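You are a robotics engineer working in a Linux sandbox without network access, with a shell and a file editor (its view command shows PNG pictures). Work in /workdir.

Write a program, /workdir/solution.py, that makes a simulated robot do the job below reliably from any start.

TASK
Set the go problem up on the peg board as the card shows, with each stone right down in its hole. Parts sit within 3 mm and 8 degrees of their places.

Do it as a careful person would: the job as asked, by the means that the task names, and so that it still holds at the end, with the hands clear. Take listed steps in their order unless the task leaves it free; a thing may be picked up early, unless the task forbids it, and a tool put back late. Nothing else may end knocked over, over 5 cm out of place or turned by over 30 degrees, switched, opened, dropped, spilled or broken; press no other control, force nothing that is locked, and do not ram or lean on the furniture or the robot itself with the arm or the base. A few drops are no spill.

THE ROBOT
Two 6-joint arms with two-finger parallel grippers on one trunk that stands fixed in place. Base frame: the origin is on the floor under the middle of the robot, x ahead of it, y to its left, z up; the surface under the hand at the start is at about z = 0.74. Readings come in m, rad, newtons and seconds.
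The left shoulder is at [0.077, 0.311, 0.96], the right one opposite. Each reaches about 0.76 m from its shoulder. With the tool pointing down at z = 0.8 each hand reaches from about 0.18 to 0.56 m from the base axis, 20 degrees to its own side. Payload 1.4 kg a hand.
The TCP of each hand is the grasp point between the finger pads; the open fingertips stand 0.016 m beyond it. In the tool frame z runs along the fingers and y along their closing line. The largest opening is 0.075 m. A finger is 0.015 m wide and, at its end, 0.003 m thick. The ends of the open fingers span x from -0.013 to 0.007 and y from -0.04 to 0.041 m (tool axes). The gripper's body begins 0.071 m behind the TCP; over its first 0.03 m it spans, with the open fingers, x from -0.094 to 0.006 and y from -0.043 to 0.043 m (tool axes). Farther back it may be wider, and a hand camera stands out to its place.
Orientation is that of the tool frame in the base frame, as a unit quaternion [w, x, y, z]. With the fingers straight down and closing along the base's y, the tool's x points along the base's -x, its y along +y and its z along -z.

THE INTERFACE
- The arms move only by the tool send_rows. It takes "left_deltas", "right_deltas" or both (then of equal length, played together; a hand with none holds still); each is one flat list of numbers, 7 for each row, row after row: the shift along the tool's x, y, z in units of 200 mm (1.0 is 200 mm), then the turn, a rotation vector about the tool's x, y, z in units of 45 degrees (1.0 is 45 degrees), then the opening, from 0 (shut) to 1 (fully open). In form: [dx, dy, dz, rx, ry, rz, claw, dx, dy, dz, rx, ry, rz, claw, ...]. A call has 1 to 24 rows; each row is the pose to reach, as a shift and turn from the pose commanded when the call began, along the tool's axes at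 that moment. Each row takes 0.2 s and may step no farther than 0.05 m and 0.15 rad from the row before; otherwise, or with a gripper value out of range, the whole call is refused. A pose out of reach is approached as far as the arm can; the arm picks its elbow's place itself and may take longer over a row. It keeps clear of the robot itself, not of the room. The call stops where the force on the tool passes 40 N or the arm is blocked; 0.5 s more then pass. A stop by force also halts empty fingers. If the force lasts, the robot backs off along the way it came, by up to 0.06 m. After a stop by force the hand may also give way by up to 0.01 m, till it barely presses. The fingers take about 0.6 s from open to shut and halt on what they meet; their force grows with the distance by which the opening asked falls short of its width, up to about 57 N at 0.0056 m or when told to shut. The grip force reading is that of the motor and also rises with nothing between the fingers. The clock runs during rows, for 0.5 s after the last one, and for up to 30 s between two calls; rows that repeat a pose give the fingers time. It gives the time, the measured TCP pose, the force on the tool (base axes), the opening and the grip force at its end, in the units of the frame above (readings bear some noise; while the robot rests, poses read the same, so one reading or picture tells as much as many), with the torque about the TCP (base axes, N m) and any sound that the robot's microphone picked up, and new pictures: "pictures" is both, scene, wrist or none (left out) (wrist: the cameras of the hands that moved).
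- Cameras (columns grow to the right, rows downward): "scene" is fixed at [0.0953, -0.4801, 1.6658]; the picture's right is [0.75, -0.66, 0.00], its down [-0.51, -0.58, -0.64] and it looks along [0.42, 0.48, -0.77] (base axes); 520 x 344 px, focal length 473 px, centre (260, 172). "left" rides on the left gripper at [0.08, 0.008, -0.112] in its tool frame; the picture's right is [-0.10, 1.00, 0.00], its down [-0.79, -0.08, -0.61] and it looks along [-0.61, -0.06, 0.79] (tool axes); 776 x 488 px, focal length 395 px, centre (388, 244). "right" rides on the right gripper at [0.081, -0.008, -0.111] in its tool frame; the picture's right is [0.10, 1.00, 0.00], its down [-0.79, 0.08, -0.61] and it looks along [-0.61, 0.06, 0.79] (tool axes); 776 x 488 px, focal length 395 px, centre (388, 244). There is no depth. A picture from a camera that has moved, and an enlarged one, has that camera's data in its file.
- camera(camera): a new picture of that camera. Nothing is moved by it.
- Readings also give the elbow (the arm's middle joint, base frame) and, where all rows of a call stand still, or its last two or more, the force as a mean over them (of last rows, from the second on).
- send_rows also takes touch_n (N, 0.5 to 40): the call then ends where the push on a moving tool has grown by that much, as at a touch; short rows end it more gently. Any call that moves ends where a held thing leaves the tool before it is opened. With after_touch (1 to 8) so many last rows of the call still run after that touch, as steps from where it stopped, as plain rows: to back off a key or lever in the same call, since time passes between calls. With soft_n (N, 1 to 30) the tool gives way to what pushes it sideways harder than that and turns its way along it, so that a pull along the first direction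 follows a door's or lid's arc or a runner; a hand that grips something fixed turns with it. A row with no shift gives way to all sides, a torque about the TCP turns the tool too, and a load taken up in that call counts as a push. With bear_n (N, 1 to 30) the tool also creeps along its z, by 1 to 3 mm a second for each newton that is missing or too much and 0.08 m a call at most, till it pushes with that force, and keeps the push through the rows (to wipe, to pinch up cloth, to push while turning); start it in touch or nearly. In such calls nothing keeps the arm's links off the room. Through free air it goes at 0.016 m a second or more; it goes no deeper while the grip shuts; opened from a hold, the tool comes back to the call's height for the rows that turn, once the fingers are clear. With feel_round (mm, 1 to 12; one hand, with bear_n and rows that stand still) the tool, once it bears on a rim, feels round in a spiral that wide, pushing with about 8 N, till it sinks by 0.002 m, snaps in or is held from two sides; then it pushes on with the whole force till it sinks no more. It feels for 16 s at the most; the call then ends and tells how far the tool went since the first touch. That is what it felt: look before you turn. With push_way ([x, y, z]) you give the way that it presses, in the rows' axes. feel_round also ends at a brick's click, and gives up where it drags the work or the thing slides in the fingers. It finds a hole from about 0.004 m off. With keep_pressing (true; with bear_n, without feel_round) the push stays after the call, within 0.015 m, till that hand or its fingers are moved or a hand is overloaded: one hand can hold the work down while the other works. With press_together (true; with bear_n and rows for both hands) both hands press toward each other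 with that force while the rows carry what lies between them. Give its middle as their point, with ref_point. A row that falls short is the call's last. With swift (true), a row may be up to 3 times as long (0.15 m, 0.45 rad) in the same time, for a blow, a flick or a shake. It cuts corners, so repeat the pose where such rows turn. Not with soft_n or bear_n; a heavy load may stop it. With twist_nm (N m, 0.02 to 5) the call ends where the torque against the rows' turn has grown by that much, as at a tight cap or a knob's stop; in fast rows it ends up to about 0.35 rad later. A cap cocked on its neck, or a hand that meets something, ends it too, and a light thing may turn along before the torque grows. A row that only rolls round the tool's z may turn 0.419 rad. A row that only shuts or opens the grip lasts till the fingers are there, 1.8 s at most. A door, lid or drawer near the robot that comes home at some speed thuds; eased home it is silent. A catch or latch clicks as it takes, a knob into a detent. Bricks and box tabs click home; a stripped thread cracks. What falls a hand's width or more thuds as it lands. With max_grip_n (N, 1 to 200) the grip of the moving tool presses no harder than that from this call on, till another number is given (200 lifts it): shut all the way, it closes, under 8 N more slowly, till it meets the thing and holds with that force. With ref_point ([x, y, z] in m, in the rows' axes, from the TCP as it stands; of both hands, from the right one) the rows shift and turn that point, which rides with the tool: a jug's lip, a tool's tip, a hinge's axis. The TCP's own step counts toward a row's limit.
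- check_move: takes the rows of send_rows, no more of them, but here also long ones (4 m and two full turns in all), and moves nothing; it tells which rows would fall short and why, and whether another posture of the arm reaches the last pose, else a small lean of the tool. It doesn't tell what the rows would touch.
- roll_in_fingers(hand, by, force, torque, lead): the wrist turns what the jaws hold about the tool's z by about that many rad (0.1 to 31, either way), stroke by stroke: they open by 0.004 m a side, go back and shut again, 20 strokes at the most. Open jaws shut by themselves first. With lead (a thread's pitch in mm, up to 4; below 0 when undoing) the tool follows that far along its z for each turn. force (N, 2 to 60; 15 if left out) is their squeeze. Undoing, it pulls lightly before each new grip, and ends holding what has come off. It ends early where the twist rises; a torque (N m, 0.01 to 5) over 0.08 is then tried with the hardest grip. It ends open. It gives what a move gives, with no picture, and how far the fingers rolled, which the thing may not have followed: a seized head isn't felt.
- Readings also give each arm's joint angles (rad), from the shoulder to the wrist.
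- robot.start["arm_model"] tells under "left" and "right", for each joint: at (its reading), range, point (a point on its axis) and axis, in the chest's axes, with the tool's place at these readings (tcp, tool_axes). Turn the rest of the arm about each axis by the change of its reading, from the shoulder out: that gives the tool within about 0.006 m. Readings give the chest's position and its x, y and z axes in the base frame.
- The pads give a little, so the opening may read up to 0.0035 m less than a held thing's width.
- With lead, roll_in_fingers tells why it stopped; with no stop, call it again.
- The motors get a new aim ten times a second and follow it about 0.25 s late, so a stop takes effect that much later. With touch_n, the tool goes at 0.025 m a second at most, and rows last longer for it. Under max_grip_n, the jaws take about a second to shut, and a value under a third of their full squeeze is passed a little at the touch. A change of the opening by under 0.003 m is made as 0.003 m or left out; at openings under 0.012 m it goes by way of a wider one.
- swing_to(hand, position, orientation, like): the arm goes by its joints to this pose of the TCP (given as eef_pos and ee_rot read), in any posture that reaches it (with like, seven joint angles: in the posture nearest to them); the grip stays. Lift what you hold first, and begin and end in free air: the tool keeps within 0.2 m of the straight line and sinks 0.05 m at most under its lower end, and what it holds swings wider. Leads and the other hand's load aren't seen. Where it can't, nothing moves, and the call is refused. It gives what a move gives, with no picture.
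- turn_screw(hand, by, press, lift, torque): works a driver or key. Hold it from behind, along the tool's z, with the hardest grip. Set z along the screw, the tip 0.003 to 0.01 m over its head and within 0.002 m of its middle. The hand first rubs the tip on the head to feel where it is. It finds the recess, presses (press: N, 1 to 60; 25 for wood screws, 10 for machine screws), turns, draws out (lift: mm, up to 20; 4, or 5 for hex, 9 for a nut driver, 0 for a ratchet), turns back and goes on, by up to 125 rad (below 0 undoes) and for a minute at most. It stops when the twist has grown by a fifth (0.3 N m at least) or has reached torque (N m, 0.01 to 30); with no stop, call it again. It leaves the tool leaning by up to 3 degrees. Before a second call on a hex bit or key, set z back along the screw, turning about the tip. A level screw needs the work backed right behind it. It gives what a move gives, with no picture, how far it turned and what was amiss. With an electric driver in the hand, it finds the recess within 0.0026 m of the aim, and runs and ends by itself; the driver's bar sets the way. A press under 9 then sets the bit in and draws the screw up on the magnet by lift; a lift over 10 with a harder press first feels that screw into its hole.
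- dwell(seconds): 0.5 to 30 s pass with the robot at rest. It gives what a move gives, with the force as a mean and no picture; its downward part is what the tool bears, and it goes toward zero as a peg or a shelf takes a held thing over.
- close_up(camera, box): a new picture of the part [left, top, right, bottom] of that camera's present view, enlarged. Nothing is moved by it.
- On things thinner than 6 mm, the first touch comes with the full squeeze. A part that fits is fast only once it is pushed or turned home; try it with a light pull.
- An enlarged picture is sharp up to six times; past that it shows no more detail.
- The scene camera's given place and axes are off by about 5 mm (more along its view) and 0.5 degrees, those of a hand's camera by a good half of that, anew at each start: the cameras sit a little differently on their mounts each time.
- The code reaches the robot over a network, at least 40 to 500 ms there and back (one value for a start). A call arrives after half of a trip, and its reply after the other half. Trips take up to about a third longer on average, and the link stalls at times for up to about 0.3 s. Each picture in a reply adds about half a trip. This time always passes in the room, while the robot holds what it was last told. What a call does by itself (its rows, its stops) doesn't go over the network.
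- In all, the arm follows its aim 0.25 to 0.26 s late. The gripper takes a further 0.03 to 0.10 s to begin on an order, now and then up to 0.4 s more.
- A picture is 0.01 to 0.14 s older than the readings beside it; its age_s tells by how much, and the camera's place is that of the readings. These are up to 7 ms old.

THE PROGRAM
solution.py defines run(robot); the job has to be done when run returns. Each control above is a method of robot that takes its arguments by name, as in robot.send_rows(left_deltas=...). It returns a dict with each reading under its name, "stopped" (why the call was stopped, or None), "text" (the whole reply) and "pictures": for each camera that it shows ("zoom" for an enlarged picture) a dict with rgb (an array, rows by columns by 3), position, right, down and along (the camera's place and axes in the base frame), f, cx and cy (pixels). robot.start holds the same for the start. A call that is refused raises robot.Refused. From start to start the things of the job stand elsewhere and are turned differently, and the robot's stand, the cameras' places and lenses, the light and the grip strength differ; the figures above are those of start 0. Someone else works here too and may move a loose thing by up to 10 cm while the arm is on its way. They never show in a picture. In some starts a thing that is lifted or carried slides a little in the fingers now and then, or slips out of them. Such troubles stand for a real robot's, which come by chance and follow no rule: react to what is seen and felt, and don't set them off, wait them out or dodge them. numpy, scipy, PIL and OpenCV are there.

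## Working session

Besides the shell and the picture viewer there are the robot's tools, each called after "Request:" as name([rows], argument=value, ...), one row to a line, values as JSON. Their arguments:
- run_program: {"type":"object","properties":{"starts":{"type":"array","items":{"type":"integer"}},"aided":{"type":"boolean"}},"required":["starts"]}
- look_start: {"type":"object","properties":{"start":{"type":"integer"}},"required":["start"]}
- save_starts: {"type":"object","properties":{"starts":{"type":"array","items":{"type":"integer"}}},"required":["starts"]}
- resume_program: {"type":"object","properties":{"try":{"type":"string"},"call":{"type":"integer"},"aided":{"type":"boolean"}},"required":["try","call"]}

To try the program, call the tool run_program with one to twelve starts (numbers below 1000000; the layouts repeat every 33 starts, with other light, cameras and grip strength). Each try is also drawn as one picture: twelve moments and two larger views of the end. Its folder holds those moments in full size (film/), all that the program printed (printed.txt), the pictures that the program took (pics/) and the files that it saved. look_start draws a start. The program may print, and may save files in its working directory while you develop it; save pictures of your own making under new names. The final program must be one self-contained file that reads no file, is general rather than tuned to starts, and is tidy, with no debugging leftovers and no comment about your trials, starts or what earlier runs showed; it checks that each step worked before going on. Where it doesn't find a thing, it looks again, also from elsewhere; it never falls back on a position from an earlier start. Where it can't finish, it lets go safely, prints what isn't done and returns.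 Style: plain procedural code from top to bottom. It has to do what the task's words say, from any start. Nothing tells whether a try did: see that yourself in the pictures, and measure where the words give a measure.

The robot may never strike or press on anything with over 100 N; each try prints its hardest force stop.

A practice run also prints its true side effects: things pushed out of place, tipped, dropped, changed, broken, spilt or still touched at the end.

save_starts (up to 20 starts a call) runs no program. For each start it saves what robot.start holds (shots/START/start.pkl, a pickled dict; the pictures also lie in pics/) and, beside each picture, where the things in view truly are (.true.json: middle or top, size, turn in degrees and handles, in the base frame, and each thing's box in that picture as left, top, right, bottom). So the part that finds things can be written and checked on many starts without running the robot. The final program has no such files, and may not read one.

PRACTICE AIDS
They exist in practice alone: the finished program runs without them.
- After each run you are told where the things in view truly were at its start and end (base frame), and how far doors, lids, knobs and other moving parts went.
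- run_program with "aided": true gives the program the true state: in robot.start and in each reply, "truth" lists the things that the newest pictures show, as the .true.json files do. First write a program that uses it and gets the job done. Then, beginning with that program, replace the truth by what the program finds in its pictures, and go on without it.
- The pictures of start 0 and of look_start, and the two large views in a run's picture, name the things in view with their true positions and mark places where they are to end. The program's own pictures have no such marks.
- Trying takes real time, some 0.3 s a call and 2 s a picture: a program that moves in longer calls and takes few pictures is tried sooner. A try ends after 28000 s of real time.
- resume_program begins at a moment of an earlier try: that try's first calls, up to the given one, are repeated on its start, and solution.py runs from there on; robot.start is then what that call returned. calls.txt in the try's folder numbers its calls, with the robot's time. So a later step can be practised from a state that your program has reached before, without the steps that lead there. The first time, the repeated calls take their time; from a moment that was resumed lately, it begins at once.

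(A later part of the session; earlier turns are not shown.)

View /workdir/runs/025_start248/film.png

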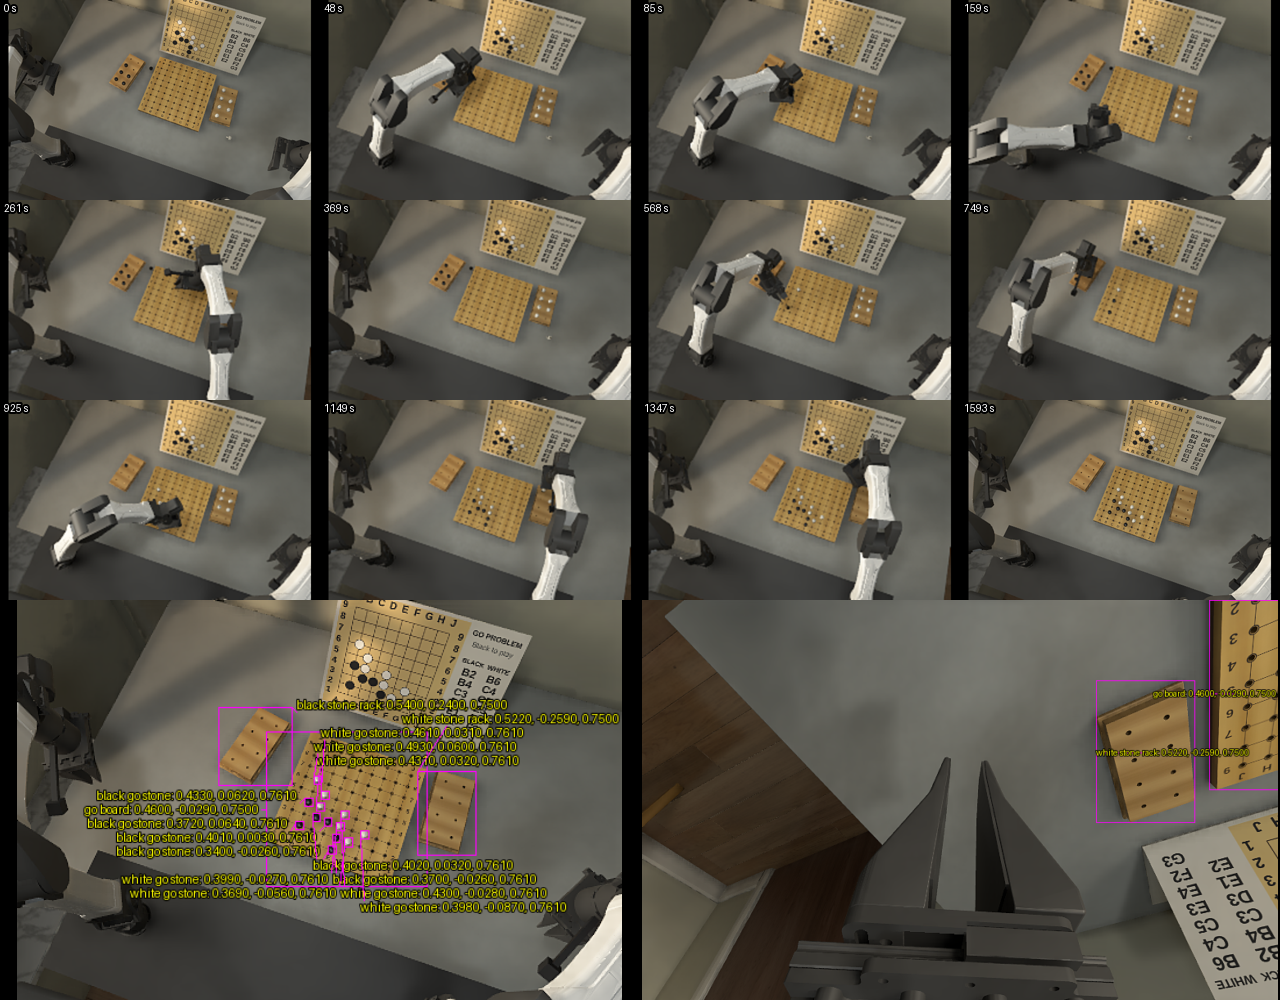

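View /workdir/runs/025_start251/film.png

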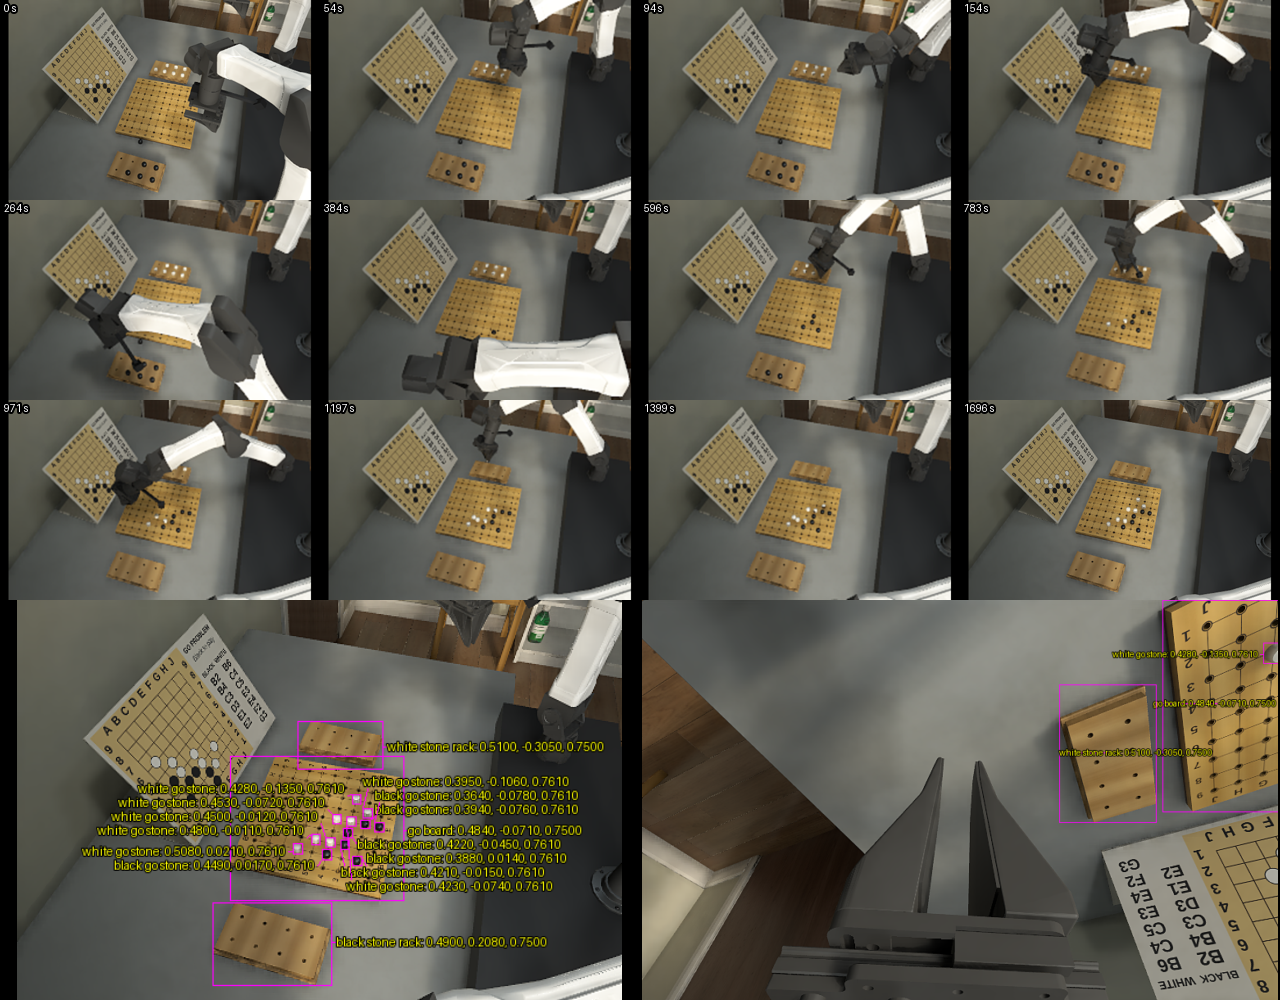

